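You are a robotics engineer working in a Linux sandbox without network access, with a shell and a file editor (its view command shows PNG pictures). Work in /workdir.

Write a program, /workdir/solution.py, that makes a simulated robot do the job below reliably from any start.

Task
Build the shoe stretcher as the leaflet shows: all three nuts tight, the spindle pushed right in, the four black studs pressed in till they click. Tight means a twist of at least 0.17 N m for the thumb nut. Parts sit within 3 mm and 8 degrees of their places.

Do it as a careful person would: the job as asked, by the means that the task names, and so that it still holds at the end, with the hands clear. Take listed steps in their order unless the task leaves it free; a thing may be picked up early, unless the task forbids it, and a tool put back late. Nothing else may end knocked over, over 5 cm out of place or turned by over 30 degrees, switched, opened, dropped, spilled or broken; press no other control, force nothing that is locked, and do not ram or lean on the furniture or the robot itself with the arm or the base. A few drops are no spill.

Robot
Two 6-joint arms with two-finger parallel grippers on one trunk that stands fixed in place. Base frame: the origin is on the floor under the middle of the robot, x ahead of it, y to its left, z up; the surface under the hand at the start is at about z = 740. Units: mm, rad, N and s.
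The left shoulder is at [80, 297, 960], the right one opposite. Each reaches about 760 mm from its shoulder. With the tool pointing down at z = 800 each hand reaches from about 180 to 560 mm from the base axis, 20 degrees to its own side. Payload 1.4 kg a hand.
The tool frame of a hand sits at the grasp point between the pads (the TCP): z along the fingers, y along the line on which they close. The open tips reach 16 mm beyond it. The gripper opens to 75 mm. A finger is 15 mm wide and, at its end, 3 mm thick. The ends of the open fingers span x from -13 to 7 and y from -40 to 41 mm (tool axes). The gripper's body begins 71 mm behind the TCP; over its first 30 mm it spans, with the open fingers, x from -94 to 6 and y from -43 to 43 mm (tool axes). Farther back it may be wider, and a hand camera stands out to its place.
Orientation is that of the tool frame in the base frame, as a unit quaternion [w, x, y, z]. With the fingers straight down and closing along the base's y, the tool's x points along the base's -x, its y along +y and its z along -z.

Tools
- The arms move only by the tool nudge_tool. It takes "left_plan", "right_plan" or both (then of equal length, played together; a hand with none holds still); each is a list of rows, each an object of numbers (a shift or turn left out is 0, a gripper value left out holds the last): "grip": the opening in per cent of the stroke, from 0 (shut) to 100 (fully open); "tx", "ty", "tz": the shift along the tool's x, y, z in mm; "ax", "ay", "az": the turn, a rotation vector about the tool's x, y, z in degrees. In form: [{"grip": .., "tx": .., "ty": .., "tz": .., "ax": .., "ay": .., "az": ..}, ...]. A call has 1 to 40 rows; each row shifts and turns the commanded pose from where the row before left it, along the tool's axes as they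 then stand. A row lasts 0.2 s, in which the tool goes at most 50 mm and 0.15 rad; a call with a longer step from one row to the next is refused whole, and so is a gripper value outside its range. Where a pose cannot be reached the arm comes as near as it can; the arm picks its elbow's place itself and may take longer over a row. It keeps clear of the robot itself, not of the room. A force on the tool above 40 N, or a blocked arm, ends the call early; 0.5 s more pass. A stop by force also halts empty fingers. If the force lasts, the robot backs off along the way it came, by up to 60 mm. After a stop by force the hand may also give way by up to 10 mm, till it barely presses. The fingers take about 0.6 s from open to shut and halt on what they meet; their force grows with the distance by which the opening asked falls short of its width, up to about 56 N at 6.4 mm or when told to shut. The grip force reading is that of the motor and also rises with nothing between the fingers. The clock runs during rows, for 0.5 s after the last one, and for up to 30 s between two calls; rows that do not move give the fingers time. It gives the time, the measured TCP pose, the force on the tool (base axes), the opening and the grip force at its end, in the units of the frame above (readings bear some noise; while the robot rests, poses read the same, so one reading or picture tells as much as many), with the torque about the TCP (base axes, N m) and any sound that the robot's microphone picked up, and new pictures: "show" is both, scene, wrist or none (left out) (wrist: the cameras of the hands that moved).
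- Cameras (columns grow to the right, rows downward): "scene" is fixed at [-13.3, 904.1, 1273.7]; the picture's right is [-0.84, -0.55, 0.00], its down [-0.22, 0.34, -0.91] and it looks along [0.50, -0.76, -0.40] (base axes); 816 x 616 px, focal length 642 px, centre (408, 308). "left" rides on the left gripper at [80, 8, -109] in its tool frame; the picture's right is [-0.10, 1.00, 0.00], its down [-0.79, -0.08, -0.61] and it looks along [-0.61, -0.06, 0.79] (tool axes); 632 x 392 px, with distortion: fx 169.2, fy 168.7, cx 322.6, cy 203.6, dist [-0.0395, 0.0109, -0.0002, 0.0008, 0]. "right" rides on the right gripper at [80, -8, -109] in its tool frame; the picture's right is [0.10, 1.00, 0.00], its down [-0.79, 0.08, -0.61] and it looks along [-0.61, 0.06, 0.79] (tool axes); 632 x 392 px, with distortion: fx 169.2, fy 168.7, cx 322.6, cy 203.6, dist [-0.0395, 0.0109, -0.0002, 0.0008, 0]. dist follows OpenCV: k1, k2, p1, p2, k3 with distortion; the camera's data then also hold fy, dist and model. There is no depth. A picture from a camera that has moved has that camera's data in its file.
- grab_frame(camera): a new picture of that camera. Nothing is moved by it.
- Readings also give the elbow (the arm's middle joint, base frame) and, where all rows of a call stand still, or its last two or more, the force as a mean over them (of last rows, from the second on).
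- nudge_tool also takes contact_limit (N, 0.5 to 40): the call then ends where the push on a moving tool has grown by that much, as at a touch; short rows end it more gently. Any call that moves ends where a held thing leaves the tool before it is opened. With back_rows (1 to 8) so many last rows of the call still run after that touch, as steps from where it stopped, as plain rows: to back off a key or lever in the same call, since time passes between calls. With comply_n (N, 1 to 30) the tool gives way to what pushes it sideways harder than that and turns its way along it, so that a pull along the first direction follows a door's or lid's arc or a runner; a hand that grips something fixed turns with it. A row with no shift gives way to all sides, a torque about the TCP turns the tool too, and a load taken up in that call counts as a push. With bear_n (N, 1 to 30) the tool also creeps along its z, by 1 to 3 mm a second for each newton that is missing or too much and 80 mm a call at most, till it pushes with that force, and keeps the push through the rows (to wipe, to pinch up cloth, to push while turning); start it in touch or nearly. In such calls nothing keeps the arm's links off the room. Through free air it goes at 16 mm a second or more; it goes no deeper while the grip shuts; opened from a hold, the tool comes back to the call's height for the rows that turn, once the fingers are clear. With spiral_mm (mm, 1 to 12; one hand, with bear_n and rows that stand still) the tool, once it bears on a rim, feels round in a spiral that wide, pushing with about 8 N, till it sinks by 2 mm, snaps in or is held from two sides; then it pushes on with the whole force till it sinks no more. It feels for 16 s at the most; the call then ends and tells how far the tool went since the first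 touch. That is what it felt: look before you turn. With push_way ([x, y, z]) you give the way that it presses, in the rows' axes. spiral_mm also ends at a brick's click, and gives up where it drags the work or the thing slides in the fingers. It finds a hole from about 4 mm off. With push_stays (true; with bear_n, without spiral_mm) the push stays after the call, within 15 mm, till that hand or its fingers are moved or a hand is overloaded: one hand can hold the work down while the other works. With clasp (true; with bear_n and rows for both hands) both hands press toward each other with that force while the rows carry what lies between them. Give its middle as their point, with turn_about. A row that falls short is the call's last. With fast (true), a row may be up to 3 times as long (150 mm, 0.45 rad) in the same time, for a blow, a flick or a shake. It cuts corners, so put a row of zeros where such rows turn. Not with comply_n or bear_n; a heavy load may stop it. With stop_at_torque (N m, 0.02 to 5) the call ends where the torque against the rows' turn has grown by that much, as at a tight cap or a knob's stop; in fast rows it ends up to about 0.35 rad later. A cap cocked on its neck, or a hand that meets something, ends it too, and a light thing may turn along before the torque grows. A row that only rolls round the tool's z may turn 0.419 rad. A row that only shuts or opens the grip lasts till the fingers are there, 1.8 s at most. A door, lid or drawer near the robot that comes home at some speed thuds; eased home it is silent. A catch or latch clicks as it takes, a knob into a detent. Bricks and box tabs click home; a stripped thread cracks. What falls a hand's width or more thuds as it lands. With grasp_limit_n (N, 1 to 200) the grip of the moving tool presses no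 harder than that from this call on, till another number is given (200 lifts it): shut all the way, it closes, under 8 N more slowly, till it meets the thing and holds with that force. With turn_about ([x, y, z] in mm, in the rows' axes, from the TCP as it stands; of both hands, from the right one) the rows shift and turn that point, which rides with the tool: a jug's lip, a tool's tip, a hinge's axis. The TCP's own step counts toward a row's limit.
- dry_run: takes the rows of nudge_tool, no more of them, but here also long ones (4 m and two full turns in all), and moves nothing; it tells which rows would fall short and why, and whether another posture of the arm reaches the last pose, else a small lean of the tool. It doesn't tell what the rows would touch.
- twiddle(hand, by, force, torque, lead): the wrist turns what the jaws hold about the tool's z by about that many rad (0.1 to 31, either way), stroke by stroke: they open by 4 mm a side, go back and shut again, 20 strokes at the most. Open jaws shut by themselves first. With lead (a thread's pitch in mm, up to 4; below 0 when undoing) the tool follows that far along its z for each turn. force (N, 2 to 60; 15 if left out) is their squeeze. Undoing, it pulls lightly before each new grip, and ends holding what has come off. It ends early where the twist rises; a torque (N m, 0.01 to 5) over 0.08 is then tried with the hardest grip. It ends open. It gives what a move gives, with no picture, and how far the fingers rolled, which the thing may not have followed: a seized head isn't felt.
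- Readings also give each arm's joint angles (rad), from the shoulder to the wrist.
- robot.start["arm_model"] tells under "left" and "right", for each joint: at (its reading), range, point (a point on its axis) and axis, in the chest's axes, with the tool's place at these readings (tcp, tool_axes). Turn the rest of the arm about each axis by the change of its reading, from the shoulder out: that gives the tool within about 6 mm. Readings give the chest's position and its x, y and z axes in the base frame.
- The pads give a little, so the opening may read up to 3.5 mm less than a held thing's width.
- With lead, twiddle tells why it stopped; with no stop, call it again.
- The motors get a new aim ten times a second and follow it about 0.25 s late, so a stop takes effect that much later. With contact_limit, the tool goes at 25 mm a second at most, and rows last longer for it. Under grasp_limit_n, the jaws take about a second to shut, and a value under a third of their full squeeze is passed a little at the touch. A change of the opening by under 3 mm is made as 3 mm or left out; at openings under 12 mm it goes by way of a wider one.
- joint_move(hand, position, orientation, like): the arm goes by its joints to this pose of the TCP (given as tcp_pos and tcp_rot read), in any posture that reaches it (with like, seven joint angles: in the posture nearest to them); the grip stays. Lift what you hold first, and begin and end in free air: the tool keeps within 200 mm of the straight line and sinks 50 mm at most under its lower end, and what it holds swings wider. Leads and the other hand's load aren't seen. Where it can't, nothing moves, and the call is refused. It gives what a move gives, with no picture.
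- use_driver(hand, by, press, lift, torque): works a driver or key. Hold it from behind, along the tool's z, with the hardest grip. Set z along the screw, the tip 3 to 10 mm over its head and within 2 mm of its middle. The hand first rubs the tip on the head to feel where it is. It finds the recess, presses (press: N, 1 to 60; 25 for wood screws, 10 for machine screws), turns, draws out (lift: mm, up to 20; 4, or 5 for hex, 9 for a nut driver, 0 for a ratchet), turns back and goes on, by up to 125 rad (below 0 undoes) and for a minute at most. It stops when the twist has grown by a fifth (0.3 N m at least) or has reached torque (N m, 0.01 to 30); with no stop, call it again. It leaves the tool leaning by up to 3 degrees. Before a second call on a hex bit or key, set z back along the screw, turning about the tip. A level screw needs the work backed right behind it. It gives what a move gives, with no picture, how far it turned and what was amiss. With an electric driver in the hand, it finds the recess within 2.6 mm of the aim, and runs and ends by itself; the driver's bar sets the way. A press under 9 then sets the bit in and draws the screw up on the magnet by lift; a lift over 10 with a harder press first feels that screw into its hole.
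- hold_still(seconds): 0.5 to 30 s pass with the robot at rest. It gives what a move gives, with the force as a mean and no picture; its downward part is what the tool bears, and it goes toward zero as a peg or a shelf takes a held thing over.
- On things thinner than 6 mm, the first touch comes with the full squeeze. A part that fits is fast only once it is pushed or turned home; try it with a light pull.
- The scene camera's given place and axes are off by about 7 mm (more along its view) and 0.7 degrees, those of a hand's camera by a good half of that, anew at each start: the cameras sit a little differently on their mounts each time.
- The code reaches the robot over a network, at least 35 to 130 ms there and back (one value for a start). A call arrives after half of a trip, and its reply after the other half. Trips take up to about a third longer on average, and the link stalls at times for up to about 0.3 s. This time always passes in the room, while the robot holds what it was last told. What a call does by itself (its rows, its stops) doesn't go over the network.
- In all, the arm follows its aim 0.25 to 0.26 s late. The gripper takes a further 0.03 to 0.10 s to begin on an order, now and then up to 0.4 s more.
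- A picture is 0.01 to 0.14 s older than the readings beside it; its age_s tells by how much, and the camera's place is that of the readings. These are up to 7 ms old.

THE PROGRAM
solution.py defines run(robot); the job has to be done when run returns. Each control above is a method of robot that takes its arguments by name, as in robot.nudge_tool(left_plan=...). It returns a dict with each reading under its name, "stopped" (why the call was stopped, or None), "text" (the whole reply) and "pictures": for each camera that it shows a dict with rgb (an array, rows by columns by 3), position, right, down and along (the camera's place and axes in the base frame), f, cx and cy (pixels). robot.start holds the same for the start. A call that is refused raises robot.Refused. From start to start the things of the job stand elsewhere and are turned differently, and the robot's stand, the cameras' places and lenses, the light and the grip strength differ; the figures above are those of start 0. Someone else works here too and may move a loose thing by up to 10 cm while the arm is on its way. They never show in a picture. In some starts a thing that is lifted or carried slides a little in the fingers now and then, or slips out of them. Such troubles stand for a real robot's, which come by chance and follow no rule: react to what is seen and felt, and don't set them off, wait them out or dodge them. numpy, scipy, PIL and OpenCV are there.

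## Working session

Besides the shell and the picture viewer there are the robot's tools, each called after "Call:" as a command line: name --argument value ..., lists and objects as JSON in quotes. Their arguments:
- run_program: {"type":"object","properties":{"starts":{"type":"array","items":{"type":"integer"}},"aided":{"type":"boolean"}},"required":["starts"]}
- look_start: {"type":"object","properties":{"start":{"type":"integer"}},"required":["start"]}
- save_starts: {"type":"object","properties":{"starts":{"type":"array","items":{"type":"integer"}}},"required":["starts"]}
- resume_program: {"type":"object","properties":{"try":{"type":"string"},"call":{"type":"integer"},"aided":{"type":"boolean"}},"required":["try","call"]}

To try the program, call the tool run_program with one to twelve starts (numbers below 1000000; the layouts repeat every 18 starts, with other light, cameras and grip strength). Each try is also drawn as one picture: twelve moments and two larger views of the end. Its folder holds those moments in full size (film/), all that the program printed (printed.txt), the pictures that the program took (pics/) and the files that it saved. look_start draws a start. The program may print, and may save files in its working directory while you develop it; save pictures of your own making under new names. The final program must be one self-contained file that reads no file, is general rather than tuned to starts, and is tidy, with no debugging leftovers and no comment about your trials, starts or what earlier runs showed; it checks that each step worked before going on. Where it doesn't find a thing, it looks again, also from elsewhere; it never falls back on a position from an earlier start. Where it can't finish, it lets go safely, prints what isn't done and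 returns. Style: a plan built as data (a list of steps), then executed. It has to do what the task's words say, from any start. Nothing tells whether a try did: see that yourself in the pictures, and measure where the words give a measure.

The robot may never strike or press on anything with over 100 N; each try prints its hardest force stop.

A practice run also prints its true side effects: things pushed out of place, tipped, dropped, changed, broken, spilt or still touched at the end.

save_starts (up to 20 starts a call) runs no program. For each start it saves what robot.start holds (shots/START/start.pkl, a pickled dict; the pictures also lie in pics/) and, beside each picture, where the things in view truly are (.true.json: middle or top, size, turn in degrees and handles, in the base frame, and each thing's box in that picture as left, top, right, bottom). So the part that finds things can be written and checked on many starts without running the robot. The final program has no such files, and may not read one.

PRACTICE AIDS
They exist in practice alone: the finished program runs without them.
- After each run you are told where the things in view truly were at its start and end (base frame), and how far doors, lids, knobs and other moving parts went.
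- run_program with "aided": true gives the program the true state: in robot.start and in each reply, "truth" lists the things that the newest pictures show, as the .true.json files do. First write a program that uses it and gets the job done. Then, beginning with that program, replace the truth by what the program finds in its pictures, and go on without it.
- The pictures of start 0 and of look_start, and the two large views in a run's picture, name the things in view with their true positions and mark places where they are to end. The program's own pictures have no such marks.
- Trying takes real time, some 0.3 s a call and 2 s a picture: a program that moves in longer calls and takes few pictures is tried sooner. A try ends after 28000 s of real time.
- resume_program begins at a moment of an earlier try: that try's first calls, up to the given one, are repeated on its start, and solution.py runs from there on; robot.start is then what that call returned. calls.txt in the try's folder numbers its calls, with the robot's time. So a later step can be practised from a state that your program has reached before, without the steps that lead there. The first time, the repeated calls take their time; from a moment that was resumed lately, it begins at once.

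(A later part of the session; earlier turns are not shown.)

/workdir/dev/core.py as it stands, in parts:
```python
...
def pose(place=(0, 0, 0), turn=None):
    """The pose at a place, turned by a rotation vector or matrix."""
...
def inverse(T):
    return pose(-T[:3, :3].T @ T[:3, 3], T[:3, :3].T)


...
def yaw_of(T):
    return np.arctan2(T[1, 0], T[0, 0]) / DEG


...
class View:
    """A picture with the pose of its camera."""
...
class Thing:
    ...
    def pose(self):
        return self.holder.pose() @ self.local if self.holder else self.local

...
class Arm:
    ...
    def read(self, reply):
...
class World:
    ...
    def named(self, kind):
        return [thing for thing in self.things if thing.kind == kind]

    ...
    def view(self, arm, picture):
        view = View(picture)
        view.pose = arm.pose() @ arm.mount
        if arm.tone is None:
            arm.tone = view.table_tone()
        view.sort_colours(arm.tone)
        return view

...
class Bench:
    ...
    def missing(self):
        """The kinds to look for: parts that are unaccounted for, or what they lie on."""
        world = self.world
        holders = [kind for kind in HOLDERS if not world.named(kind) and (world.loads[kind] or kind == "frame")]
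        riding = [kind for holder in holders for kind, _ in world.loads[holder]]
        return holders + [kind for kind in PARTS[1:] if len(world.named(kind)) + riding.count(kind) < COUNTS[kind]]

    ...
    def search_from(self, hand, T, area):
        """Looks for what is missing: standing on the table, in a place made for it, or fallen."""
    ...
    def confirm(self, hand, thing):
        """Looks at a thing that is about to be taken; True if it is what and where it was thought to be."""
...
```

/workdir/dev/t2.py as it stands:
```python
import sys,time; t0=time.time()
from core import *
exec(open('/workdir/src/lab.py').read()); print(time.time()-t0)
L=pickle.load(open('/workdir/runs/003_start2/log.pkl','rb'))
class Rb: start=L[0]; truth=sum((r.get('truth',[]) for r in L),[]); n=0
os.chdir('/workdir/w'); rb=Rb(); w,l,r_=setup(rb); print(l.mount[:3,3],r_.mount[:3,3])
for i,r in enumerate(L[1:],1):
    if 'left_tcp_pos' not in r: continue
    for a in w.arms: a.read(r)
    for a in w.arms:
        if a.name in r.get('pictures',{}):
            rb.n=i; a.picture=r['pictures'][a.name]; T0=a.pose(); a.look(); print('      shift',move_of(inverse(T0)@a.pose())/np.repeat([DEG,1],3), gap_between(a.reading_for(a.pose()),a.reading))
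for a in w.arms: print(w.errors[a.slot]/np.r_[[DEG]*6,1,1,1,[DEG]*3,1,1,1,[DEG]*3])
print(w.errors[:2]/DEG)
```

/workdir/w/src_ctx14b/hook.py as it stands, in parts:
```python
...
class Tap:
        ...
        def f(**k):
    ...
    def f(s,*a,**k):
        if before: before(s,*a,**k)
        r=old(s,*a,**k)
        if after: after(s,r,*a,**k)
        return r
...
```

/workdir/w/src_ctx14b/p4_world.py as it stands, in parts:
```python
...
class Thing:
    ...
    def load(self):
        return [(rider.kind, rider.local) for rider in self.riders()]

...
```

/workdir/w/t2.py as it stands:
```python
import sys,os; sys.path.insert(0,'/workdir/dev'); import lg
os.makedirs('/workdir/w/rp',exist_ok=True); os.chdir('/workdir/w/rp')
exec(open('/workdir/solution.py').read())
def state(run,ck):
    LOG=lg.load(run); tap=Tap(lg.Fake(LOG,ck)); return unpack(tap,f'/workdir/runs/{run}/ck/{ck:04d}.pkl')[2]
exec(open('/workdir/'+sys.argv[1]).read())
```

Call:
look_start --start 134

```text
t: 0.0
left_tcp_pos: [287.1, 170.0, 1018.8]
left_tcp_rot: [-0.002, 0.0, 1.0, -0.002]
left_force: [0.3, 0.1, -0.6]
left_ft_torque: [0.0, 0.0, 0.02]
left_gripper_width: 75.1
left_gripper_force: 0.0
left_joint angles: [0.445, 0.119, 0.0, 1.546, 1.478, 1.566, 0.445]
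left_elbow: [106.0, 277.9, 1221.9]
right_tcp_pos: [271.1, -453.5, 958.3]
right_tcp_rot: [0.0, 0.001, 1.0, -0.007]
right_force: [-0.9, 0.1, -0.6]
right_ft_torque: [-0.01, 0.01, -0.04]
right_gripper_width: 75.1
right_gripper_force: 0.1
right_joint angles: [-0.534, 0.096, 0.0, 1.812, 1.227, 1.583, -0.532]
right_elbow: [99.0, -323.1, 1223.1]
chest position: [0.1, -0.1, 960.0]
chest axes: [[1.0, -0.0002, 0.0], [0.0002, 1.0, 0.0], [0.0, 0.0, 1.0]]
pictures: runs/032_start134/pics/000_scene.png, runs/032_start134/pics/000_right.png, runs/032_start134/pics/000_left.png
```

View /workdir/runs/032_start134/pics/000_scene.png

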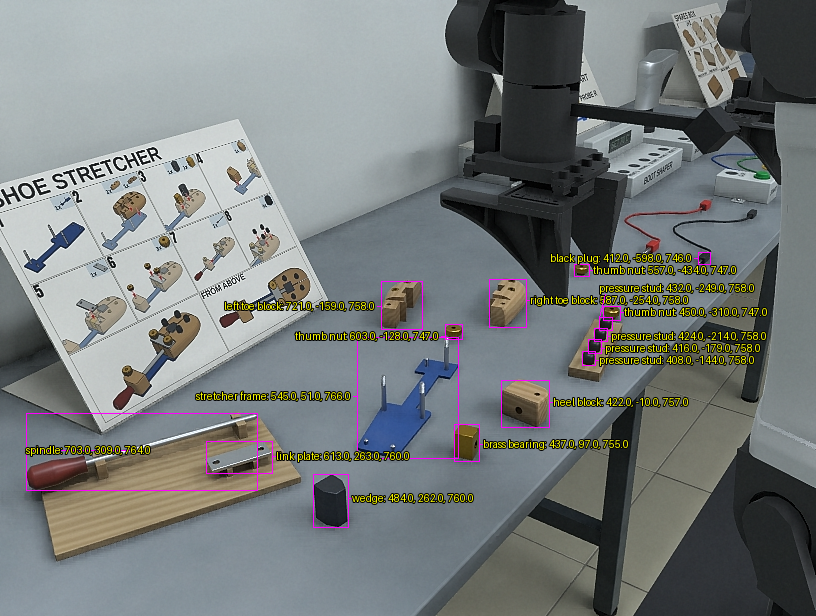

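```bash
cd /workdir; ls runs/031_start134 runs/031_start134/film | head -40; tail -5 runs/031_start134/calls.txt | cut -c1-200; ls runs/031_start134/pics | tail -8; f=$(ls runs/031_start134/pics/*.json | tail -1); head -c 900 $f
```

```text
runs/031_start134:
calls.txt
film
film.png
pics
printed.txt
solution.py

runs/031_start134/film:
00_0s.png
01_56s.png
02_97s.png
03_148s.png
04_213s.png
05_300s.png
06_468s.png
07_655s.png
08_857s.png
09_1003s.png
10_1192s.png
11_1363s.png
608 1331.0 s joint_move
609 1356.5 s nudge_tool
610 1357.3 s nudge_tool
611 1358.0 s joint_move
612 1363.2 s nudge_tool
636_left.json
636_left.png
639_right.json
639_right.png
642_left.json
642_left.png
644_left.json
644_left.png
{"position": [471.3, 271.5, 923.8], "right": [0.2066, 0.9766, 0.0599], "down": [0.3481, -0.1305, 0.9284], "along": [0.9145, -0.1709, -0.3669], "f": 169.2, "cx": 322.6, "cy": 203.6, "fy": 168.7, "dist": [-0.0395, 0.0109, -0.0002, 0.0008, 0], "model": "radial", "age_s": 0.031}
```

View /workdir/runs/031_start134/film.png

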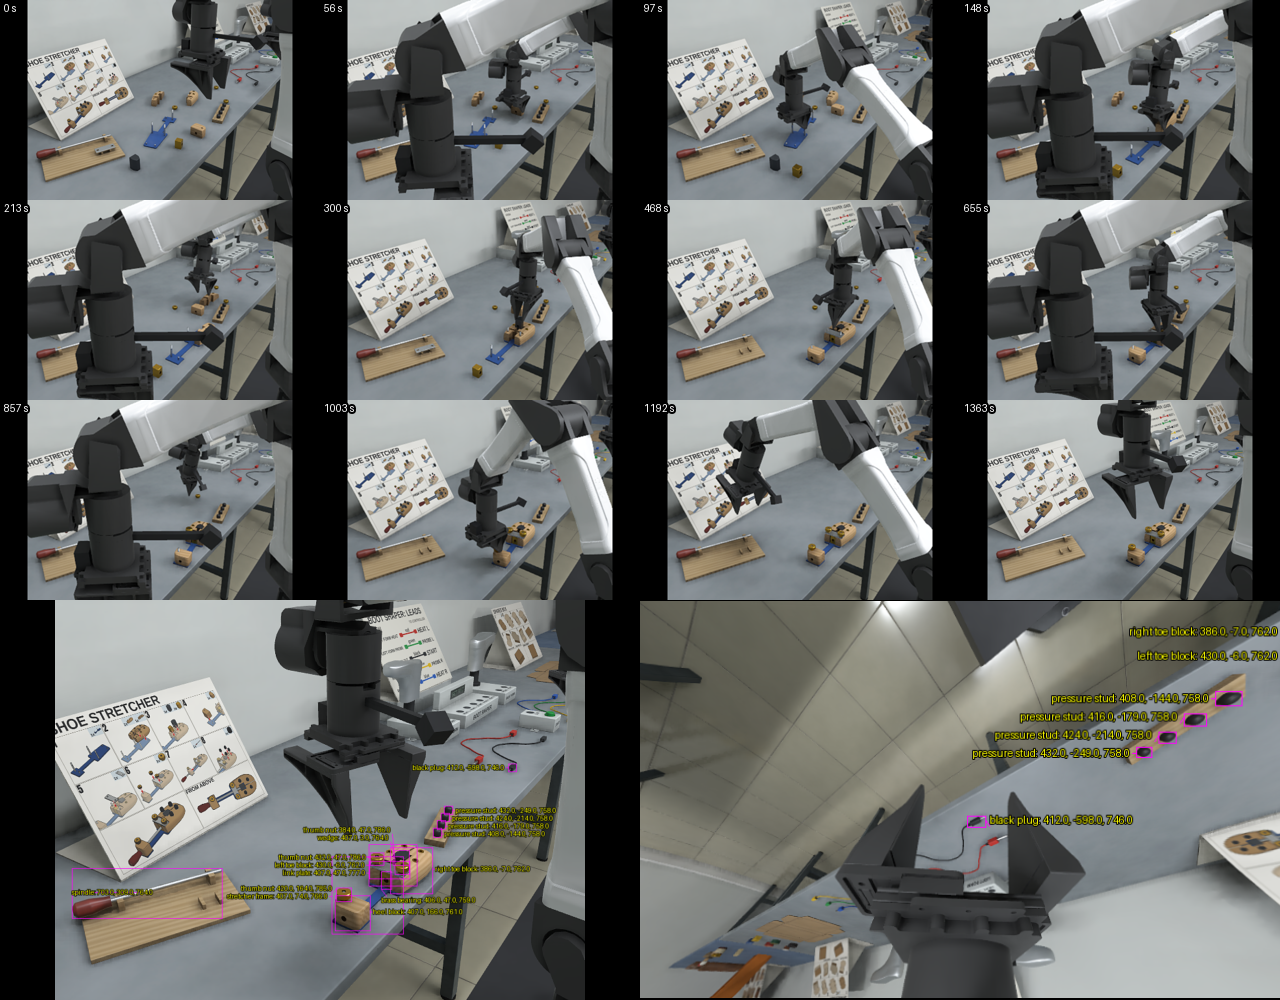

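```bash
cd /workdir; tail -40 runs/031_start134/calls.txt | tr '\n' ';'; ls runs/031_start134/pics/*.png | tail -22 | xargs -n1 basename | tr '\n' ' '
```

```text
573 1095.1 s grab_frame;574 1099.6 s nudge_tool;575 1099.6 s grab_frame;576 1106.6 s nudge_tool;577 1109.4 s nudge_tool;578 1109.5 s grab_frame;579 1114.2 s nudge_tool;580 1115.0 s joint_move;581 1117.8 s nudge_tool;582 1117.8 s grab_frame;583 1123.2 s nudge_tool;584 1126.9 s nudge_tool;585 1126.9 s grab_frame;586 1130.8 s nudge_tool;587 1136.0 s nudge_tool;588 1136.0 s grab_frame;589 1139.2 s nudge_tool;590 1139.2 s grab_frame;591 1164.8 s nudge_tool;592 1166.1 s nudge_tool;593 1191.9 s nudge_tool;594 1193.5 s nudge_tool;595 1218.2 s nudge_tool;596 1220.1 s nudge_tool;597 1246.0 s nudge_tool;598 1247.2 s nudge_tool;599 1248.0 s joint_move;600 1274.1 s nudge_tool;601 1274.8 s nudge_tool;602 1275.7 s joint_move;603 1301.9 s nudge_tool;604 1302.6 s nudge_tool;605 1303.4 s joint_move;606 1329.4 s nudge_tool;607 1330.2 s nudge_tool;608 1331.0 s joint_move;609 1356.5 s nudge_tool;610 1357.3 s nudge_tool;611 1358.0 s joint_move;612 1363.2 s nudge_tool;524_right.png 527_right.png 529_right.png 537_right.png 546_right.png 550_left.png 561_left.png 573_left.png 581_left.png 590_left.png 600_left.png 612_left.png 614_left.png 620_left.png 624_left.png 626_left.png 628_left.png 631_right.png 636_left.png 639_right.png 642_left.png 644_left.png 
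```

Call:
run_program --starts '[134,126]' --aided true

```text
start 134: the program ran to its end; ended at 1281 s after 702 calls; force stops 0; side effects: none; picture: runs/033_start134/film.png
truly, at the start (base frame, mm): stretcher frame middle [545.0, 51.0, 766.0], turned 105.0 degrees; left toe block middle [721.0, -159.0, 758.0], turned -66.0 degrees; right toe block middle [587.0, -254.0, 758.0], turned -74.0 degrees; brass bearing middle [437.0, 97.0, 755.0], turned 12.0 degrees; wedge middle [484.0, 262.0, 760.0], turned 172.0 degrees; heel block middle [422.0, -10.0, 757.0], turned 87.0 degrees; link plate middle [613.0, 263.0, 760.0], turned -25.0 degrees; spindle middle [703.0, 309.0, 764.0], turned -115.0 degrees; pressure stud middle [408.0, -144.0, 758.0], turned -77.0 degrees; pressure stud middle [416.0, -179.0, 758.0], turned -77.0 degrees; pressure stud middle [424.0, -214.0, 758.0], turned -77.0 degrees; pressure stud middle [432.0, -249.0, 758.0], turned -77.0 degrees; thumb nut middle [603.0, -128.0, 747.0], turned 72.0 degrees; thumb nut middle [450.0, -310.0, 747.0], turned -164.0 degrees; thumb nut middle [557.0, -434.0, 747.0], turned 139.0 degrees; black plug middle [412.0, -598.0, 746.0], turned -90.0 degrees
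truly, at the end (base frame, mm): stretcher frame middle [399.0, 69.0, 766.0], turned -86.0 degrees; left toe block middle [426.0, -10.0, 762.0], turned -86.0 degrees; right toe block middle [382.0, -13.0, 762.0], turned -86.0 degrees; brass bearing middle [401.0, 41.0, 759.0], turned -86.0 degrees; wedge middle [403.0, -4.0, 764.0], turned -87.0 degrees; heel block middle [393.0, 161.0, 761.0], turned -87.0 degrees; link plate middle [400.0, 41.0, 777.0], turned -86.0 degrees; spindle middle [397.0, 115.0, 758.0], turned -87.0 degrees; pressure stud middle [378.0, -5.0, 783.0], turned 154.0 degrees; pressure stud middle [429.0, -2.0, 783.0], turned -42.0 degrees; pressure stud middle [390.0, -45.0, 779.0], turned -41.0 degrees; pressure stud middle [423.0, -43.0, 779.0], turned -57.0 degrees; thumb nut middle [377.0, 40.0, 786.0], turned -58.0 degrees; thumb nut middle [425.0, 43.0, 786.0], turned 75.0 degrees; thumb nut middle [407.0, 159.0, 785.0], turned 106.0 degrees; plug block middle [417.0, -197.0, 747.0], turned -78.0 degrees
#122 fit the left toe block : the left toe slipped out
ALL DONE
t 1280.8 calls 702 cpu 165
rss 770 wall 2509

start 126: the program ran to its end; ended at 1197 s after 664 calls; force stops 0; side effects: none; picture: runs/033_start126/film.png
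truly, at the start (base frame, mm): stretcher frame middle [473.0, 122.0, 766.0], turned -100.0 degrees; left toe block middle [648.0, -169.0, 758.0], turned -105.0 degrees; right toe block middle [549.0, -120.0, 758.0], turned -106.0 degrees; brass bearing middle [715.0, 503.0, 755.0], turned -21.0 degrees; wedge middle [409.0, 319.0, 760.0], turned 163.0 degrees; heel block middle [481.0, 387.0, 757.0], turned -124.0 degrees; link plate middle [592.0, 283.0, 760.0], turned -3.0 degrees; spindle middle [658.0, 359.0, 764.0], turned -93.0 degrees; pressure stud middle [334.0, -91.0, 758.0], turned -90.0 degrees; pressure stud middle [334.0, -127.0, 758.0], turned -90.0 degrees; pressure stud middle [334.0, -163.0, 758.0], turned -90.0 degrees; pressure stud middle [333.0, -199.0, 758.0], turned -90.0 degrees; thumb nut middle [424.0, -143.0, 747.0], turned 97.0 degrees; thumb nut middle [421.0, -74.0, 747.0], turned 131.0 degrees; thumb nut middle [477.0, -318.0, 747.0], turned -124.0 degrees; black plug middle [362.0, -498.0, 746.0], turned -90.0 degrees
truly, at the end (base frame, mm): stretcher frame middle [369.0, 129.0, 766.0], turned -79.0 degrees; left toe block middle [405.0, 54.0, 762.0], turned -79.0 degrees; right toe block middle [362.0, 46.0, 762.0], turned -79.0 degrees; brass bearing middle [374.0, 102.0, 759.0], turned -79.0 degrees; wedge middle [382.0, 58.0, 764.0], turned -80.0 degrees; heel block middle [352.0, 219.0, 761.0], turned -80.0 degrees; link plate middle [373.0, 102.0, 777.0], turned -79.0 degrees; spindle middle [361.0, 174.0, 758.0], turned -80.0 degrees; pressure stud middle [357.0, 53.0, 783.0], turned 131.0 degrees; pressure stud middle [407.0, 63.0, 783.0], turned -93.0 degrees; pressure stud middle [374.0, 15.0, 779.0], turned -49.0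 degrees; pressure stud middle [405.0, 22.0, 779.0], turned 131.0 degrees; thumb nut middle [397.0, 106.0, 786.0], turned -104.0 degrees; thumb nut middle [350.0, 98.0, 786.0], turned -106.0 degrees; thumb nut middle [366.0, 219.0, 785.0], turned 145.0 degrees; plug block middle [332.0, -147.0, 747.0], turned -90.0 degrees
#74 fit the left toe block : the fingers did not get down beside the left toe
ALL DONE
t 1197.1 calls 664 cpu 186
rss 764 wall 2289
```

```bash
cd /workdir; cat dev/pic2.py; sed -n 545,572p runs/031_start134/calls.txt | tr '\n' ';'; for n in 612 614 620 624 626 628 631 636 639 642 644; do python -c "
import json,glob;f=glob.glob('runs/031_start134/pics/${n}_*.json')[0];d=json.load(open(f));print(f[-14:],d['position'],d['along'])"; done; sed -n 140,368p src/p4_world.py
```

```text
# usage: pic2.py run n... [-c] [-s] [-w]  (pictures from the run's pics folder)
import sys,cv2,glob,numpy as np
a=sys.argv[1:]; opt={'-c':'190,60,450,260','-s':'1.6','-w':'3'}
for k in list(opt):
    if k in a: i=a.index(k); opt[k]=a[i+1]; del a[i:i+2]
x0,y0,x1,y1=map(int,opt['-c'].split(',')); sc=float(opt['-s']); ims=[]
for n in a:
    if '_' in n: F={int(f.split('/')[-1].split('_')[0]):f for f in glob.glob(f'/workdir/runs/{n}/pics/*.png') if 'scene' not in f}; continue
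    k=min(F,key=lambda m:abs(m-int(n))); im=cv2.resize(cv2.imread(F[k])[y0:y1,x0:x1],None,fx=sc,fy=sc,interpolation=cv2.INTER_CUBIC)
    cv2.putText(im,str(k),(3,18),0,.6,(0,0,255),2); ims.append(im)
w=min(int(opt['-w']),len(ims)); ims+=[ims[0]*0]*(-len(ims)%w)
cv2.imwrite('/workdir/w/a.jpg',np.vstack([np.hstack(ims[i:i+w]) for i in range(0,len(ims),w)]),[1,88])
545 1041.6 s nudge_tool;546 1044.3 s nudge_tool;547 1045.1 s joint_move;548 1045.1 s grab_frame;549 1047.0 s nudge_tool;550 1049.2 s nudge_tool;551 1050.0 s nudge_tool;552 1051.8 s nudge_tool;553 1052.7 s nudge_tool;554 1054.7 s nudge_tool;555 1055.6 s nudge_tool;556 1057.0 s nudge_tool;557 1057.9 s joint_move;558 1065.7 s nudge_tool;559 1065.8 s grab_frame;560 1068.1 s nudge_tool;561 1068.1 s grab_frame;562 1070.3 s nudge_tool;563 1071.3 s nudge_tool;564 1072.7 s nudge_tool;565 1073.4 s nudge_tool;566 1074.8 s nudge_tool;567 1074.8 s grab_frame;568 1081.1 s joint_move;569 1088.5 s nudge_tool;570 1090.3 s hold_still;571 1090.3 s grab_frame;572 1095.1 s nudge_tool;/612_left.json [390.3, 217.7, 878.9] [0.0362, -0.8516, -0.523]
/614_left.json [389.9, 215.4, 841.4] [0.042, -0.8526, -0.521]
/620_left.json [425.3, 213.2, 880.5] [-0.0793, -0.8418, -0.534]
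/624_left.json [588.5, 290.5, 890.1] [0.8265, 0.2826, -0.487]
/626_left.json [509.5, 318.0, 876.5] [0.9898, -0.0675, -0.1253]
/628_left.json [312.5, 77.4, 957.6] [0.5168, -0.6104, -0.6004]
631_right.json [275.3, -282.7, 959.4] [0.7832, 0.1487, -0.6037]
/636_left.json [280.7, 284.8, 961.3] [0.7784, -0.1815, -0.601]
639_right.json [465.4, -271.0, 926.6] [0.9187, 0.1334, -0.3718]
/642_left.json [458.5, 98.0, 880.6] [0.8308, -0.5445, -0.1155]
/644_left.json [471.3, 271.5, 923.8] [0.9145, -0.1709, -0.3669]
        *frames, end = arm_chain(self.side, q)
        torques = [np.cross(end[:3, 3] - F[:3, 3], force) @ F[:3, axis] for F, axis in zip(frames, JOINT_AXES)]
        return arm_chain(self.side, q + torques / STIFFNESS)[6]

    def bodies(self, T=None):
        T = self.pose() if T is None else T
        return [(FINGERS[s], T @ shift(y=s * self.opening / 2)) for s in FINGERS] + [(PALM, T)]

    def find_mount(self, picture):
        """Where the camera sits on the hand, from the outline of the open fingers."""
        view = View(picture)
        view.pose = inverse(self.reading) @ view.pose
        level = np.log(view.image).mean(2)
        view.colours = np.dstack([level < np.median(level[330:380, 300:350]) + 0.45] * HOLE).astype(np.float32)
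        *fingers, palm = self.bodies(np.eye(4))
        both = Shape([(carry(T, corners), BLACK) for shape, T in fingers for corners in shape.corners], crease=179)
        lever = twist_map(view.pose)
        doubt = lever @ scatter(0.25, 3.5) @ lever.T
        T = view.search(view.outline(both, np.eye(4), [palm]), np.eye(4), doubt)
        self.mount = inverse(view.refine(both, T, doubt, [palm], (3, 2, 1.5, 1.5))) @ view.pose


class World:
    """A Kalman filter over the errors of both arms and the poses of all things."""

    MATCH, FIND = 0.5, 0.55

    def __init__(self):
        self.errors, self.doubt, self.spare = np.zeros(0), np.zeros((0, 0)), []
        self.arms, self.things, self.loads, self.clicked = [], [], dict(HOLDERS), False
        self.lost, self.strays = [], set()
        self.tilt = self.reserve(2)
        self.doubt[self.tilt, self.tilt] = np.eye(2) * DEG ** 2

    def reserve(self, count):
        self.errors, self.doubt = np.pad(self.errors, (0, count)), np.pad(self.doubt, (0, count))
        for arm in self.arms:
            arm.known = None
        return slice(len(self.errors) - count, len(self.errors))

    def named(self, kind):
        return [thing for thing in self.things if thing.kind == kind]

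    def forget(self, thing):
        if thing.kind in HOLDERS and len(self.named(thing.kind)) == 1:
            self.loads[thing.kind] = thing.load()
        for rider in thing.riders():
            self.forget(rider)
        self.things.remove(thing)
        self.spare.append(thing.slot)

    def lose(self, thing):
        """Forgets a thing, and notes where to look for it."""
        self.lost.append(thing.middle())
        self.strays.add(thing.kind)
        self.forget(thing)

    def bodies(self, but=None):
        return [(thing.shape, thing.pose()) for thing in self.things if not but or but not in (thing, thing.holder)]

    def screens(self, but=None):
        return [body for arm in self.arms for body in arm.bodies()] + self.bodies(but)

    def view(self, arm, picture):
        view = View(picture)
        view.pose = arm.pose() @ arm.mount
        if arm.tone is None:
            arm.tone = view.table_tone()
        view.sort_colours(arm.tone)
        return view

    def track(self, arm, view, thing, plays=(3, 10)):
        """Fits a thing to a picture and learns from it. True: seen; False: not there; None: out of sight."""
        T, screens, shape = thing.pose(), self.screens(thing), thing.shape.laden(thing.load())
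        outline = view.outline(shape, T, screens)
        if outline.rim.sum() < 12:
            return None
        J = twist_map(inverse(T)) @ (thing.sway() - arm.sway())
        M, best = twist_map(inverse(T) @ arm.pose()), (-1, 0, T, 0)
        for play, search in [(0, False), (0, True)] + [(play, True) for play in plays]:
            doubt = 2 * J @ self.doubt @ J.T + scatter(0.15, 0.2)
            doubt += (thing.play(play, play) + M @ arm.play(play) @ M.T) * bool(play)
            found = view.refine(shape, view.search(outline, T, doubt) if search else T, doubt, screens)
            fitted = view.outline(shape, found, screens)
            odds = 0.35 + 0.6 * np.exp(-0.5 * norm(np.divide(gap_between(T, found), (4, 6))) ** 2) if search else 1
            if odds * view.support(fitted) > best[0]:
                best = (odds * view.support(fitted), view.agreement(fitted), found, play)
            if best[1] > self.MATCH + 0.2:
                break
        _, thing.score, found, play = best
        if thing.score < self.MATCH:
            return False
        if play:
            thing.unsettle(thing.play(play, play))
            self.doubt[arm.slack, arm.slack] += arm.play(play) * (thing.holder is not arm)
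        self.learn_laden(arm, view, thing, found)
        return True

    def choose(self, arm, view, thing, poses, doubt, least=MATCH):
        """Puts a thing at the first of the poses, or at one that the picture bears out clearly better; False if none."""
        screens, shape = self.screens(thing), thing.shape.laden(thing.load())
        fits = [view.refine(shape, view.search(view.outline(shape, T, screens), T, doubt, 4, 150), doubt, screens)
                for T in poses]
        outlines = [view.outline(shape, T, screens) for T in fits]
        best = int(np.argmax([view.support(outline) * (0.8 if k else 1) for k, outline in enumerate(outlines)]))
        thing.score = view.agreement(outlines[best])
        if thing.score > least:
            thing.place(poses[best], doubt, thing.holder)
            self.learn_laden(arm, view, thing, fits[best])
        return thing.score > least

    def learn_laden(self, arm, view, thing, found):
        """Learns from a thing and from the best seen of those that ride on it."""
        if not thing.riders():
            return self.learn(arm, view, thing, found)
        moved, fits = found @ inverse(thing.pose()), []
        for member in [thing, *thing.riders()]:
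            screens = [body for a in self.arms for body in a.bodies()]
            screens += [(t.shape, moved @ t.pose() if thing in (t, t.holder) else t.pose())
                        for t in self.things if t is not member]
            T = view.refine(member.shape, moved @ member.pose(), scatter(0.4, 0.5), screens, (1.5, 1.5))
            outline = view.outline(member.shape, T, screens)
            if view.agreement(outline) > self.MATCH:
                fits.append((-outline.rim.sum(), len(fits), member, inverse(view.pose) @ T))
        for _, _, member, seen in sorted(fits)[:4]:
            self.learn(arm, view, member, view.pose @ seen)

    def learn(self, arm, view, thing, found):
        """Takes in that the picture shows a thing at the pose found."""
        T, shape = thing.pose(), thing.shape
        J = twist_map(inverse(T)) @ (thing.sway() - arm.sway())
        pixel = norm(T[:3, 3] - view.pose[:3, 3]) / view.focal[0]
        screens = self.screens(thing) + [(rider.shape, found @ rider.local) for rider in thing.riders()]
        H, g = view.evidence(view.outline(shape, found, screens), 1.5, found)
        soften = np.linalg.inv(np.eye(6) + H @ scatter(0.2 * pixel / shape.radius / DEG, 0.1 * pixel))
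        H, g = soften @ H, soften @ (g + H @ move_of(inverse(T) @ found))
        expected = J @ self.doubt @ J.T
        gain = np.linalg.inv(np.eye(6) + H @ expected)
        if (gain @ g) @ expected @ (gain @ g) > 30:
            thing.unsettle(thing.play(3, 3))
            gain = np.linalg.inv(np.eye(6) + H @ J @ self.doubt @ J.T)
        reach = self.doubt @ J.T
        self.doubt -= reach @ gain @ H @ reach.T
        self.doubt = (self.doubt + self.doubt.T) / 2
        change = reach @ gain @ g
        self.errors += change
        for other in self.things:
            other.local = other.local @ nudge(change[other.slot])
        for other in self.arms:
            other.known = None
        view.pose = arm.pose() @ arm.mount

    def observe(self, arm, view, kinds, fallen=False, area=None):
        """Follows the known things in a picture, corrects those of these kinds that were mistaken, adds new ones."""
        def distance(T):
            return norm(T[:3, 3] - view.pose[:3, 3])

        def rate(thing, score):
            thing.credit = 0.7 * thing.credit + (score - 0.42) * min(1.5, 300 / distance(thing.pose()))
            if score > self.FIND:
                thing.nearest = min(thing.nearest, distance(thing.pose()))

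        for thing in sorted(self.things, key=lambda t: distance(t.pose()) / t.shape.radius):
            thing.score = 0.0
            if thing.kind in LOOKS and distance(thing.pose()) < 600 and not thing.holder:
                seen = self.track(arm, view, thing, ())
                if seen or (seen is False and view.share_shown(thing.shape, thing.pose(), self.screens(thing)) > 0.8):
                    rate(thing, thing.score)
        open_to_doubt = [t for t in self.things if t.kind in kinds and not t.holder and (
            t.score < self.MATCH or (t.kind not in HOLDERS and distance(t.pose()) < 1.1 * t.nearest))]
        settled = [t for t in self.things if t not in open_to_doubt and t.holder not in open_to_doubt]
        for score, kind, guess, found, doubt in list(self.discover(arm, view, kinds, settled, fallen, area)):
            shape = SHAPES[kind]
            rivals = [t for t in open_to_doubt if t in self.things and norm(t.middle() - carry(found, shape.middle)) < 22]
            same = [t for t in rivals if t.kind == kind and t.score > self.MATCH
                    and gap_between(shape.alike(found, t.pose()), t.pose())[1] < 15]
            if same or any(score < t.score + 0.04 or (distance(found) > 1.3 * t.nearest and t.credit > score - 0.42)
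                           for t in rivals):
                continue
            for rival in rivals:
                self.forget(rival)
            thing = Thing(self, kind, guess, on_table(guess, 30, 50) + doubt)
            for load, place in self.loads.get(kind, ()):
                Thing(self, load, guess @ place, scatter(0.5, 0.6), thing)
            self.learn(arm, view, thing, found)
            rate(thing, score)
        for kind in kinds:
            ranked = sorted(self.named(kind), key=lambda t: (not t.holder, -t.credit))
            for k, thing in enumerate(ranked):
                if not thing.holder and (k >= COUNTS[kind] or thing.credit < -0.15):
                    self.forget(thing)

    def discover(self, arm, view, kinds, settled, fallen=False, area=None):
        """What the picture shows of these kinds besides the settled things: score, kind, guess, fit and doubt."""
        shapes, finds = {kind: SHAPES[kind].laden(self.loads.get(kind)) for kind in kinds}, []
        for colour in sorted({LOOKS[kind].colour for kind in kinds}):
            beneath = [t for t in settled if fallen and t.kind in HOLDERS and LOOKS[t.kind].colour != colour]
            floors = [(t.shape, t.pose()) for t in beneath]
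            screens = [body for a in self.arms for body in a.bodies()] + finds
            screens += [(t.shape, t.pose()) for t in settled if t not in beneath]
            floor, heights = view.covered(floors), relief(floors)
            akin = {WOOD: (BRASS, 0.9), BRASS: (WOOD, 0.75), BLUE: (WOOD, bool(self.loads["frame"]))}.get(colour, (0, 0))
            field = view.colours[..., colour] + akin[1] * view.colours[..., akin[0]] * (1 - floor)
            field = 2 * field - 1 + sum(view.colours[..., c] for c in (BLACK, RED) if c != colour)
            for _ in range(2):
                free, before = 1 - view.covered(screens), len(screens)
                batches = [[("link", T) for T in view.hole_pairs(free, area)]] if colour == STEEL else (
                    [(kind, T) for kind, shape in shapes.items() if LOOKS[kind].colour == colour
                     for T in view.best_guesses(LOOKS[kind], shape, fallen, field * free, blob)]
                    for blob in view.blobs(colour, free, floor, area))
                for guesses in batches:
                    guesses = [(kind, view.raised(shapes[kind], T, heights)) for kind, T in guesses]
                    for doubt in (scatter(0.15, 0.2), scatter(5, 1.5))[:1 + fallen]:
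                        fits = [(*self.try_out(arm, view, shapes[kind], T, doubt, screens), kind, T) for kind, T in guesses]
                        score, T, kind, guess = max(fits, key=lambda fit: fit[0], default=(0, 0, 0, 0))
                        if score > self.FIND and all(norm(S[:3, 3] - T[:3, 3]) > 18 for _, S in screens):
                            screens.append((shapes[kind], T))
                            finds.append(screens[-1])
                            yield score, kind, guess, T, doubt
                            break
                if len(screens) == before:
                    break

    def try_out(self, arm, view, shape, guess, doubt, screens):
        J = twist_map(inverse(guess)) @ arm.sway()
        doubt = doubt + J @ self.doubt @ J.T + on_table(guess, 5, 0.03 * shape.radius + 2)
        T = view.refine(shape, view.search(view.outline(shape, guess, screens), guess, doubt, 4, 150), doubt, screens)
        score = view.agreement(view.outline(shape, T, screens))
        return score * min(1, view.share_shown(shape, T, screens) + 0.3), T
```

```bash
cd /workdir; python dev/pic2.py 031_start134 624 626 636 644 -c 120,20,540,330 -s 1.5 -w 2
```

```text
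(no output)
```

View /workdir/w/a.jpg

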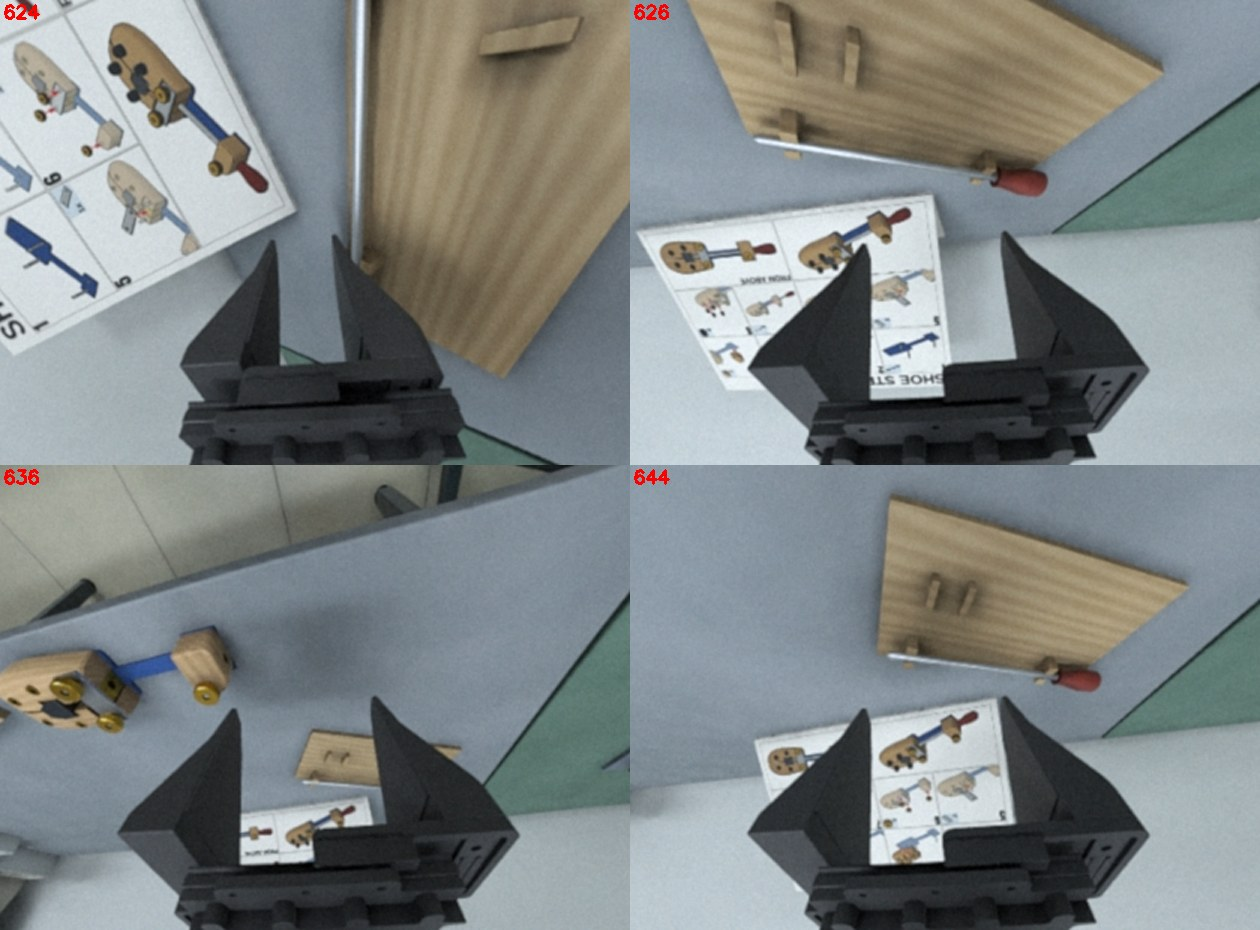

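```bash
cd /workdir; export OMP_NUM_THREADS=1 OPENBLAS_NUM_THREADS=1; ls runs/033_start134/ck | tr '\n' ' '; cat > w/s3.py <<'EOF'
import json,glob
from PIL import Image
ck=sorted(int(f[-8:-4]) for f in glob.glob('/workdir/runs/033_start134/ck/*.pkl'))[12]
B=state('033_start134',ck); W=B.world
def pic(n):
    f=glob.glob(f'/workdir/runs/031_start134/pics/{n:03d}_*.json'); f=[g for g in f if 'scene' not in g and (n or 'left' in g)][0]
    d=json.load(open(f)); d['rgb']=np.array(Image.open(f[:-4]+'png').convert('RGB')); return d
LOG=lg.load('033_start134'); st=LOG[0][3]
def rd(r,name):
    w,x,y,z=r[f'{name}_tcp_rot']; return pose(r[f'{name}_tcp_pos'],Rotation.from_quat([x,y,z,w]).as_matrix())
h=B.hands[0]
M=inverse(rd(dict(left_tcp_pos=[287.1,170.0,1018.8],left_tcp_rot=[-0.002,0.0,1.0,-0.002]),'left'))@View(pic(0)).pose
def goto(n,opening):
    p=pic(n); R=View(p).pose@inverse(M)
    q=np.roll(Rotation.from_matrix(R[:3,:3]).as_quat(),1)
    h.read({'left_tcp_pos':R[:3,3],'left_tcp_rot':q,'left_gripper_width':opening,'left_force':[0,0,0],'left_ft_torque':[0,0,0]})
    h.snapshot=lambda: W.view(h,p)
def show(tag):
    print(tag,[(t.kind,t.pose()[:3,3].round(1).tolist(),round(yaw_of(t.pose()),1),round(t.pose()[2,0],2),t.holder and t.holder.kind,round(t.score,2),round(t.credit,2)) for t in W.things if t.kind in('board','spindle')],'missing',B.missing())
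B.move=lambda *a,**k: None
show('start')
goto(624,32); sp=W.named('spindle')[0]
print('confirm',B.confirm(h,sp),sp.score); show(624)
for n in (626,636,642,644):
    if not B.missing(): break
    goto(n,75); B.search_from(h,None,(W.lost[0],220) if n==626 else None); show(n)
EOF
(ulimit -v 3500000; timeout 500 python w/t2.py w/s3.py 2>&1 | tail -30 | cut -c1-420); grep -n "spindle" runs/033_start134/trace.txt | sed -n 1,400p | grep -i -E "track|confirm" | tail -22 | cut -c1-200
```

```text
0000.pkl 0014.pkl 0062.pkl 0100.pkl 0122.pkl 0167.pkl 0217.pkl 0253.pkl 0276.pkl 0305.pkl 0388.pkl 0472.pkl 0564.pkl 0619.pkl 0639.pkl 0658.pkl 0677.pkl start [('board', [656.1, 321.6, 740.0], np.float64(-115.0), np.float64(0.0), None, 0.84, np.float64(0.87)), ('spindle', [700.1, 311.1, 763.8], np.float64(-115.0), np.float64(-0.0), 'board', 0.0, 0.0)] missing []
[[ -0.4   0.9  -0.  699.9]
 [ -0.9  -0.4  -0.  311.3]
 [ -0.   -0.    1.  763.8]
 [  0.    0.    0.    1. ]] [('board', [655.9, 321.7, 740.0], np.float64(-114.9), np.float64(0.0), None, 0.72, np.float64(0.87)), ('spindle', [699.9, 311.3, 763.8], np.float64(-114.9), np.float64(-0.0), 'board', 0.3, 0.0)] missing []
confirm False 0.2977828390217222
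624 [('board', [655.9, 321.7, 740.0], np.float64(-114.9), np.float64(0.0), None, 0.72, np.float64(0.87))] missing ['spindle']
626 [('board', [655.7, 321.1, 740.0], np.float64(-114.9), np.float64(0.0), None, 0.65, np.float64(1.01))] missing ['spindle']
636 [('board', [655.7, 321.4, 740.0], np.float64(-115.0), np.float64(0.0), None, 0.62, np.float64(0.73))] missing ['spindle']
642 [('board', [655.8, 321.2, 740.0], np.float64(-115.0), np.float64(0.0), None, 0.7, np.float64(0.76))] missing ['spindle']
644 [('board', [655.8, 321.4, 739.9], np.float64(-115.0), np.float64(0.0), None, 0.81, np.float64(0.97)), ('spindle', [723.5, 320.3, 748.6], np.float64(-113.0), np.float64(-0.04), None, 0.0, np.float64(0.19))] missing []
```

```bash
cd /workdir; export OMP_NUM_THREADS=1 OPENBLAS_NUM_THREADS=1; grep -n "def " src/p3_see.py; sed -n '/def sort_colours/,/def refine/p' src/p3_see.py; grep -n '"spindle"' -A3 src/p1_shapes.py src/p3_see.py | cut -c1-220
```

```text
8:def sample(image, pixels):
13:def step_up(value, width):
17:def steepness(profiles):
39:    def __init__(self, picture):
50:    def pixels(self, seen):
58:    def project(self, points):
61:    def inside(self, pixels, margin=3):
64:    def ground(self, pixels, height=TABLE):
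72:    def table_tone(self, known=None):
83:    def sort_colours(self, tone):
96:    def soft_colours(self, blur):
101:    def outline(self, shape, T, screens=(), spacing=1.5):
125:    def share_shown(self, shape, T, screens):
129:    def edges(self, outline, reach):
144:    def evidence(self, outline, reach, T):
157:    def agreement(self, outline):
168:    def support(self, outline):
172:    def roughness(self, T, radii, height):
177:    def search(self, outline, T, doubt, rounds=6, tries=250):
199:    def refine(self, shape, T, doubt, screens=(), reaches=(3, 2, 1.5)):
208:    def patches(self, shape, T):
214:    def covered(self, bodies):
218:    def chart(self, field, points):
224:    def shadow(self, shape, T, height):
232:    def guesses(self, shape, up, colour, field, blob):
247:        def cover(T):
266:    def best_guesses(self, look, shape, fallen, field, blob):
271:    def raised(self, shape, T, heights):
276:    def hole_pairs(self, free, area):
290:    def blobs(self, colour, free, floor, area):
303:def within_reach(spot):
307:def paint(patches, size, origin=0.0, scale=1.0):
314:def slide(patches, window, origin, cell):
    def sort_colours(self, tone):
        """Rates every pixel for each material, by how it differs from the table's tone."""
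        r, g, b = np.moveaxis(np.log(self.image) - self.table_tone(tone), 2, 0).astype(np.float32)
        warmth, flush, level = r - b, r - 2 * g + b, (r + g + b) / 3
        warm, blue = step_up(warmth - 0.24, 0.08), step_up(-warmth - 0.3, 0.14)
        red, brass = warm * step_up(flush - 0.2, 0.1), warm * step_up(-flush - 0.24, 0.08)
        bare = step_up(0.055 - np.hypot(warmth, flush), 0.015) * step_up(0.38 - np.abs(level), 0.05)
        lit = cv2.blur(level * bare, (81, 81)) / (cv2.blur(bare, (81, 81)) + 0.02)
        black = step_up(lit - level - 0.22, 0.09) * step_up(0.3 - np.abs(warmth), 0.06)
        maps = {BLUE: blue, WOOD: warm - red - brass, BRASS: brass, BLACK: black, RED: red, STEEL: 1 - warm,
                WHITE: step_up(level - 0.2, 0.08) * step_up(0.08 - np.abs(warmth - 0.14), 0.02), BARE: bare}
        self.colours = np.stack([maps[c] for c in sorted(maps)], -1)

    def soft_colours(self, blur):
        if blur not in self.blurred:
            self.blurred[blur] = cv2.GaussianBlur(self.colours, (0, 0), blur)
        return self.blurred[blur]

    def outline(self, shape, T, screens=(), spacing=1.5):
        """The shape's edge points that no screen, a (shape, pose) pair, hides."""
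        eye = self.pose[:3, 3]
        i, rim = shape.visible(carry(inverse(T), eye))
        M = inverse(self.pose) @ T
        seen = carry(M, shape.points[i])
        pixels = self.pixels(seen)
        along = (self.pixels(seen + 0.2 * shape.tangents[i] @ M[:3, :3].T) - pixels) / 0.2
        normals = unit(along[:, ::-1] * [1, -1])
        outward = shape.face_b[i] + shape.face_a[i] * (shape.colour[i] != HOLE)[:, None]
        normals *= np.sign(((self.pixels(seen + 0.2 * outward @ M[:3, :3].T) - pixels) * normals).sum(1))[:, None]
        weight = shape.lengths[i] * norm(along) / spacing
        keep = (seen[:, 2] > 15) & self.inside(pixels) & (i * 0.618034 % 1 < weight)
        points, middle = carry(T, shape.points[i]), carry(T, shape.middle) - eye
        for screen, S in screens:
            other = carry(S, screen.middle) - eye
            cone = screen.radius / norm(other) + shape.radius / norm(middle)
            if keep.any() and (cone > 0.9 or norm(unit(other) - unit(middle)) < 1.3 * cone):
                back = inverse(S)
                keep[keep] = ~screen.hides(carry(back, eye), carry(back, points[keep]))
        colour = shape.colour[i[keep]]
        return Outline(points[keep], pixels[keep], normals[keep], rim[keep], colour, np.clip(weight[keep], 1, 2),
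                       (colour == STEEL) & ~shape.sharp[i[keep]])

    def share_shown(self, shape, T, screens):
        share = self.outline(shape, T, screens).rim.sum() / max(self.outline(shape, T).rim.sum(), 1)
        return share * self.inside(self.project(carry(T, shape.probes))).mean()

    def edges(self, outline, reach):
        """For each outline point, how far off the picture's nearest edge is and how strong it is."""
        steps = np.arange(-reach - 1, reach + 1.01, 0.5)
        lines = outline.pixels[:, None] + steps[:, None] * outline.normals[:, None]
        aside = outline.normals[:, None, ::-1] * [0.7, -0.7]
        profile = sum(sample(self.light, lines + k * aside) for k in (-1, 0, 1))
        slope, contrast = steepness(profile), steepness(profile ** (1 / GAMMA))
        inner, steps = slope[:, 1:-1], steps[2:-2]
        peaks = (inner >= slope[:, 2:]) & (inner > slope[:, :-2])
        best = np.argmax(peaks * np.sqrt(contrast[:, 1:-1]) * np.exp(-0.5 * (steps / (0.8 * reach)) ** 2), axis=1)
        rows = np.arange(len(best))
        a, b, c = (slope[rows, best + k] for k in range(3))
        offset = steps[best] + 0.25 * (a - c) / np.minimum(a - 2 * b + c, -1e-6)
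        return np.clip(offset, -reach, reach), contrast[rows, best + 1] * peaks.any(1)

    def evidence(self, outline, reach, T):
        """Normal equations for the small move, in the axes of T, that lays the outline on the edges."""
        if len(outline.points) < 6:
            return np.zeros((6, 6)), np.zeros(6)
        offset, strength = self.edges(outline, reach)
        seen = carry(inverse(self.pose), outline.points)
        axes = (inverse(self.pose) @ T)[:3, :3].T
        slide = ((self.pixels(seen + 0.01 * axes[:, None]) - outline.pixels) * outline.normals).sum(2).T / 0.01
        rows = np.c_[np.cross(carry(inverse(T), outline.points), slide), slide]
        weight = outline.weight * np.clip((strength - 0.03) / 0.12, 0, 1) / (1 + (offset / max(reach / 3, 0.5)) ** 2) ** 2
        weight *= np.where(outline.colour == STEEL, 1.2, 2.0) * min(1, 4 / np.sqrt(len(weight)))
        return rows.T @ (rows * weight[:, None]), rows.T @ (weight * offset)

    def agreement(self, outline):
        """From 0 to 1: how well edges and colours bear the outline out."""
        if outline.rim.sum() < 6:
            return 0.0
        offset, strength = self.edges(outline, 2)
        hit = np.clip((strength - 0.03) / 0.05, 0, 1) * np.exp(-0.5 * (offset / 0.55) ** 2)
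        spots = np.rint(outline.pixels - 1.3 * outline.normals).astype(int)[outline.rim]
        filled = self.colours[spots[:, 1], spots[:, 0], outline.colour[outline.rim]].mean()
        weights = outline.weight * np.where(outline.shiny, 0.25, np.where(outline.rim, 1, 0.5))
        return float(np.average(hit, weights=weights) * min(1, filled / 0.5))

    def support(self, outline):
        """How much of the picture speaks for an outline."""
        return max(self.agreement(outline) - 0.15, 0) * outline.weight.sum()

    def roughness(self, T, radii, height):
        """How much the brightness changes from ring to ring around the z axis of T."""
        rings = carry(T, lathe([(radius, height) for radius in radii])).reshape(len(radii), -1, 3)
        return np.abs(np.diff(np.log(sample(self.image, self.project(rings))).mean(-1), axis=0)).mean()

    def search(self, outline, T, doubt, rounds=6, tries=250):
        """The pose near T that best fits the colours; doubt is a covariance of moves in the axes of T."""
        use = outline.rim & ((outline.colour != STEEL) | (outline.colour[outline.rim] == STEEL).all())
        if use.sum() < 6:
            return T
        points, normals, colour = carry(inverse(T), outline.points[use]), outline.normals[use], outline.colour[use]
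        root, M = np.linalg.cholesky(doubt + 1e-10 * np.eye(6)), inverse(self.pose) @ T
        first = np.clip(np.sqrt(np.diag(doubt)[3:].max()) * self.focal[0] / norm(M[:3, 3]), 1, 6)
        mean, width, dice = np.zeros(6), np.ones(6), np.random.default_rng(0)
        for k in range(rounds):
            blur = max(1, round(first * 0.65 ** k))
            draws = mean + dice.normal(size=(tries, 6)) * width
            moves = draws @ root.T
            moved = points @ Rotation.from_rotvec(moves[:, :3]).as_matrix().transpose(0, 2, 1) + moves[:, None, 3:]
            pixels, colours = self.pixels(carry(M, moved)), self.soft_colours(blur)
            spots = [np.clip(np.rint(pixels + s * blur * normals).astype(int), 0, self.size - 1) for s in (-1.2, 1.2)]
            within, without = (colours[p[..., 1], p[..., 0], colour] for p in spots)
            score = (within - without).mean(1) - 0.003 * (draws ** 2).sum(1)
            best = draws[np.argsort(-score)[:tries // 15]]
            mean, width = best.mean(0), 1.1 * best.std(0) + 0.1 * width
        return T @ nudge(root @ mean)

    def refine(self, shape, T, doubt, screens=(), reaches=(3, 2, 1.5)):
src/p1_shapes.py:227:    "spindle": Shape([(lathe_x([(3.85, -65), (3.85, 117.7), (2.1, 120.2)], 16), STEEL),
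src/p1_shapes.py-228-                      (lathe_x([(8.3, -64), (8.7, -74)]), RED),
src/p1_shapes.py-229-                      (lathe_x([(8.7, -74), (12.35, -95), (12.1, -112), (10.8, -116), (7, -119.7)]), RED)],
src/p1_shapes.py-230-                     crease=70, axis=X),
--
src/p1_shapes.py:268:    "spindle": Look(RED, ((-0.04, 0, 1),)),
src/p1_shapes.py-269-    "link": Look(STEEL),
src/p1_shapes.py-270-}
src/p1_shapes.py-271-COUNTS = {**dict.fromkeys(LOOKS, 1), "nut": 3, "stud": 4}
--
src/p1_shapes.py:274:    "board": [("link", flat(70.1, -16.8, 90, 18)), ("spindle", shift(-9, 44.4, 24))],
src/p1_shapes.py-275-    "rack": [("stud", shift(x, 0, 8)) for x in (-54, -18, 18, 54)],
src/p1_shapes.py-276-}
```

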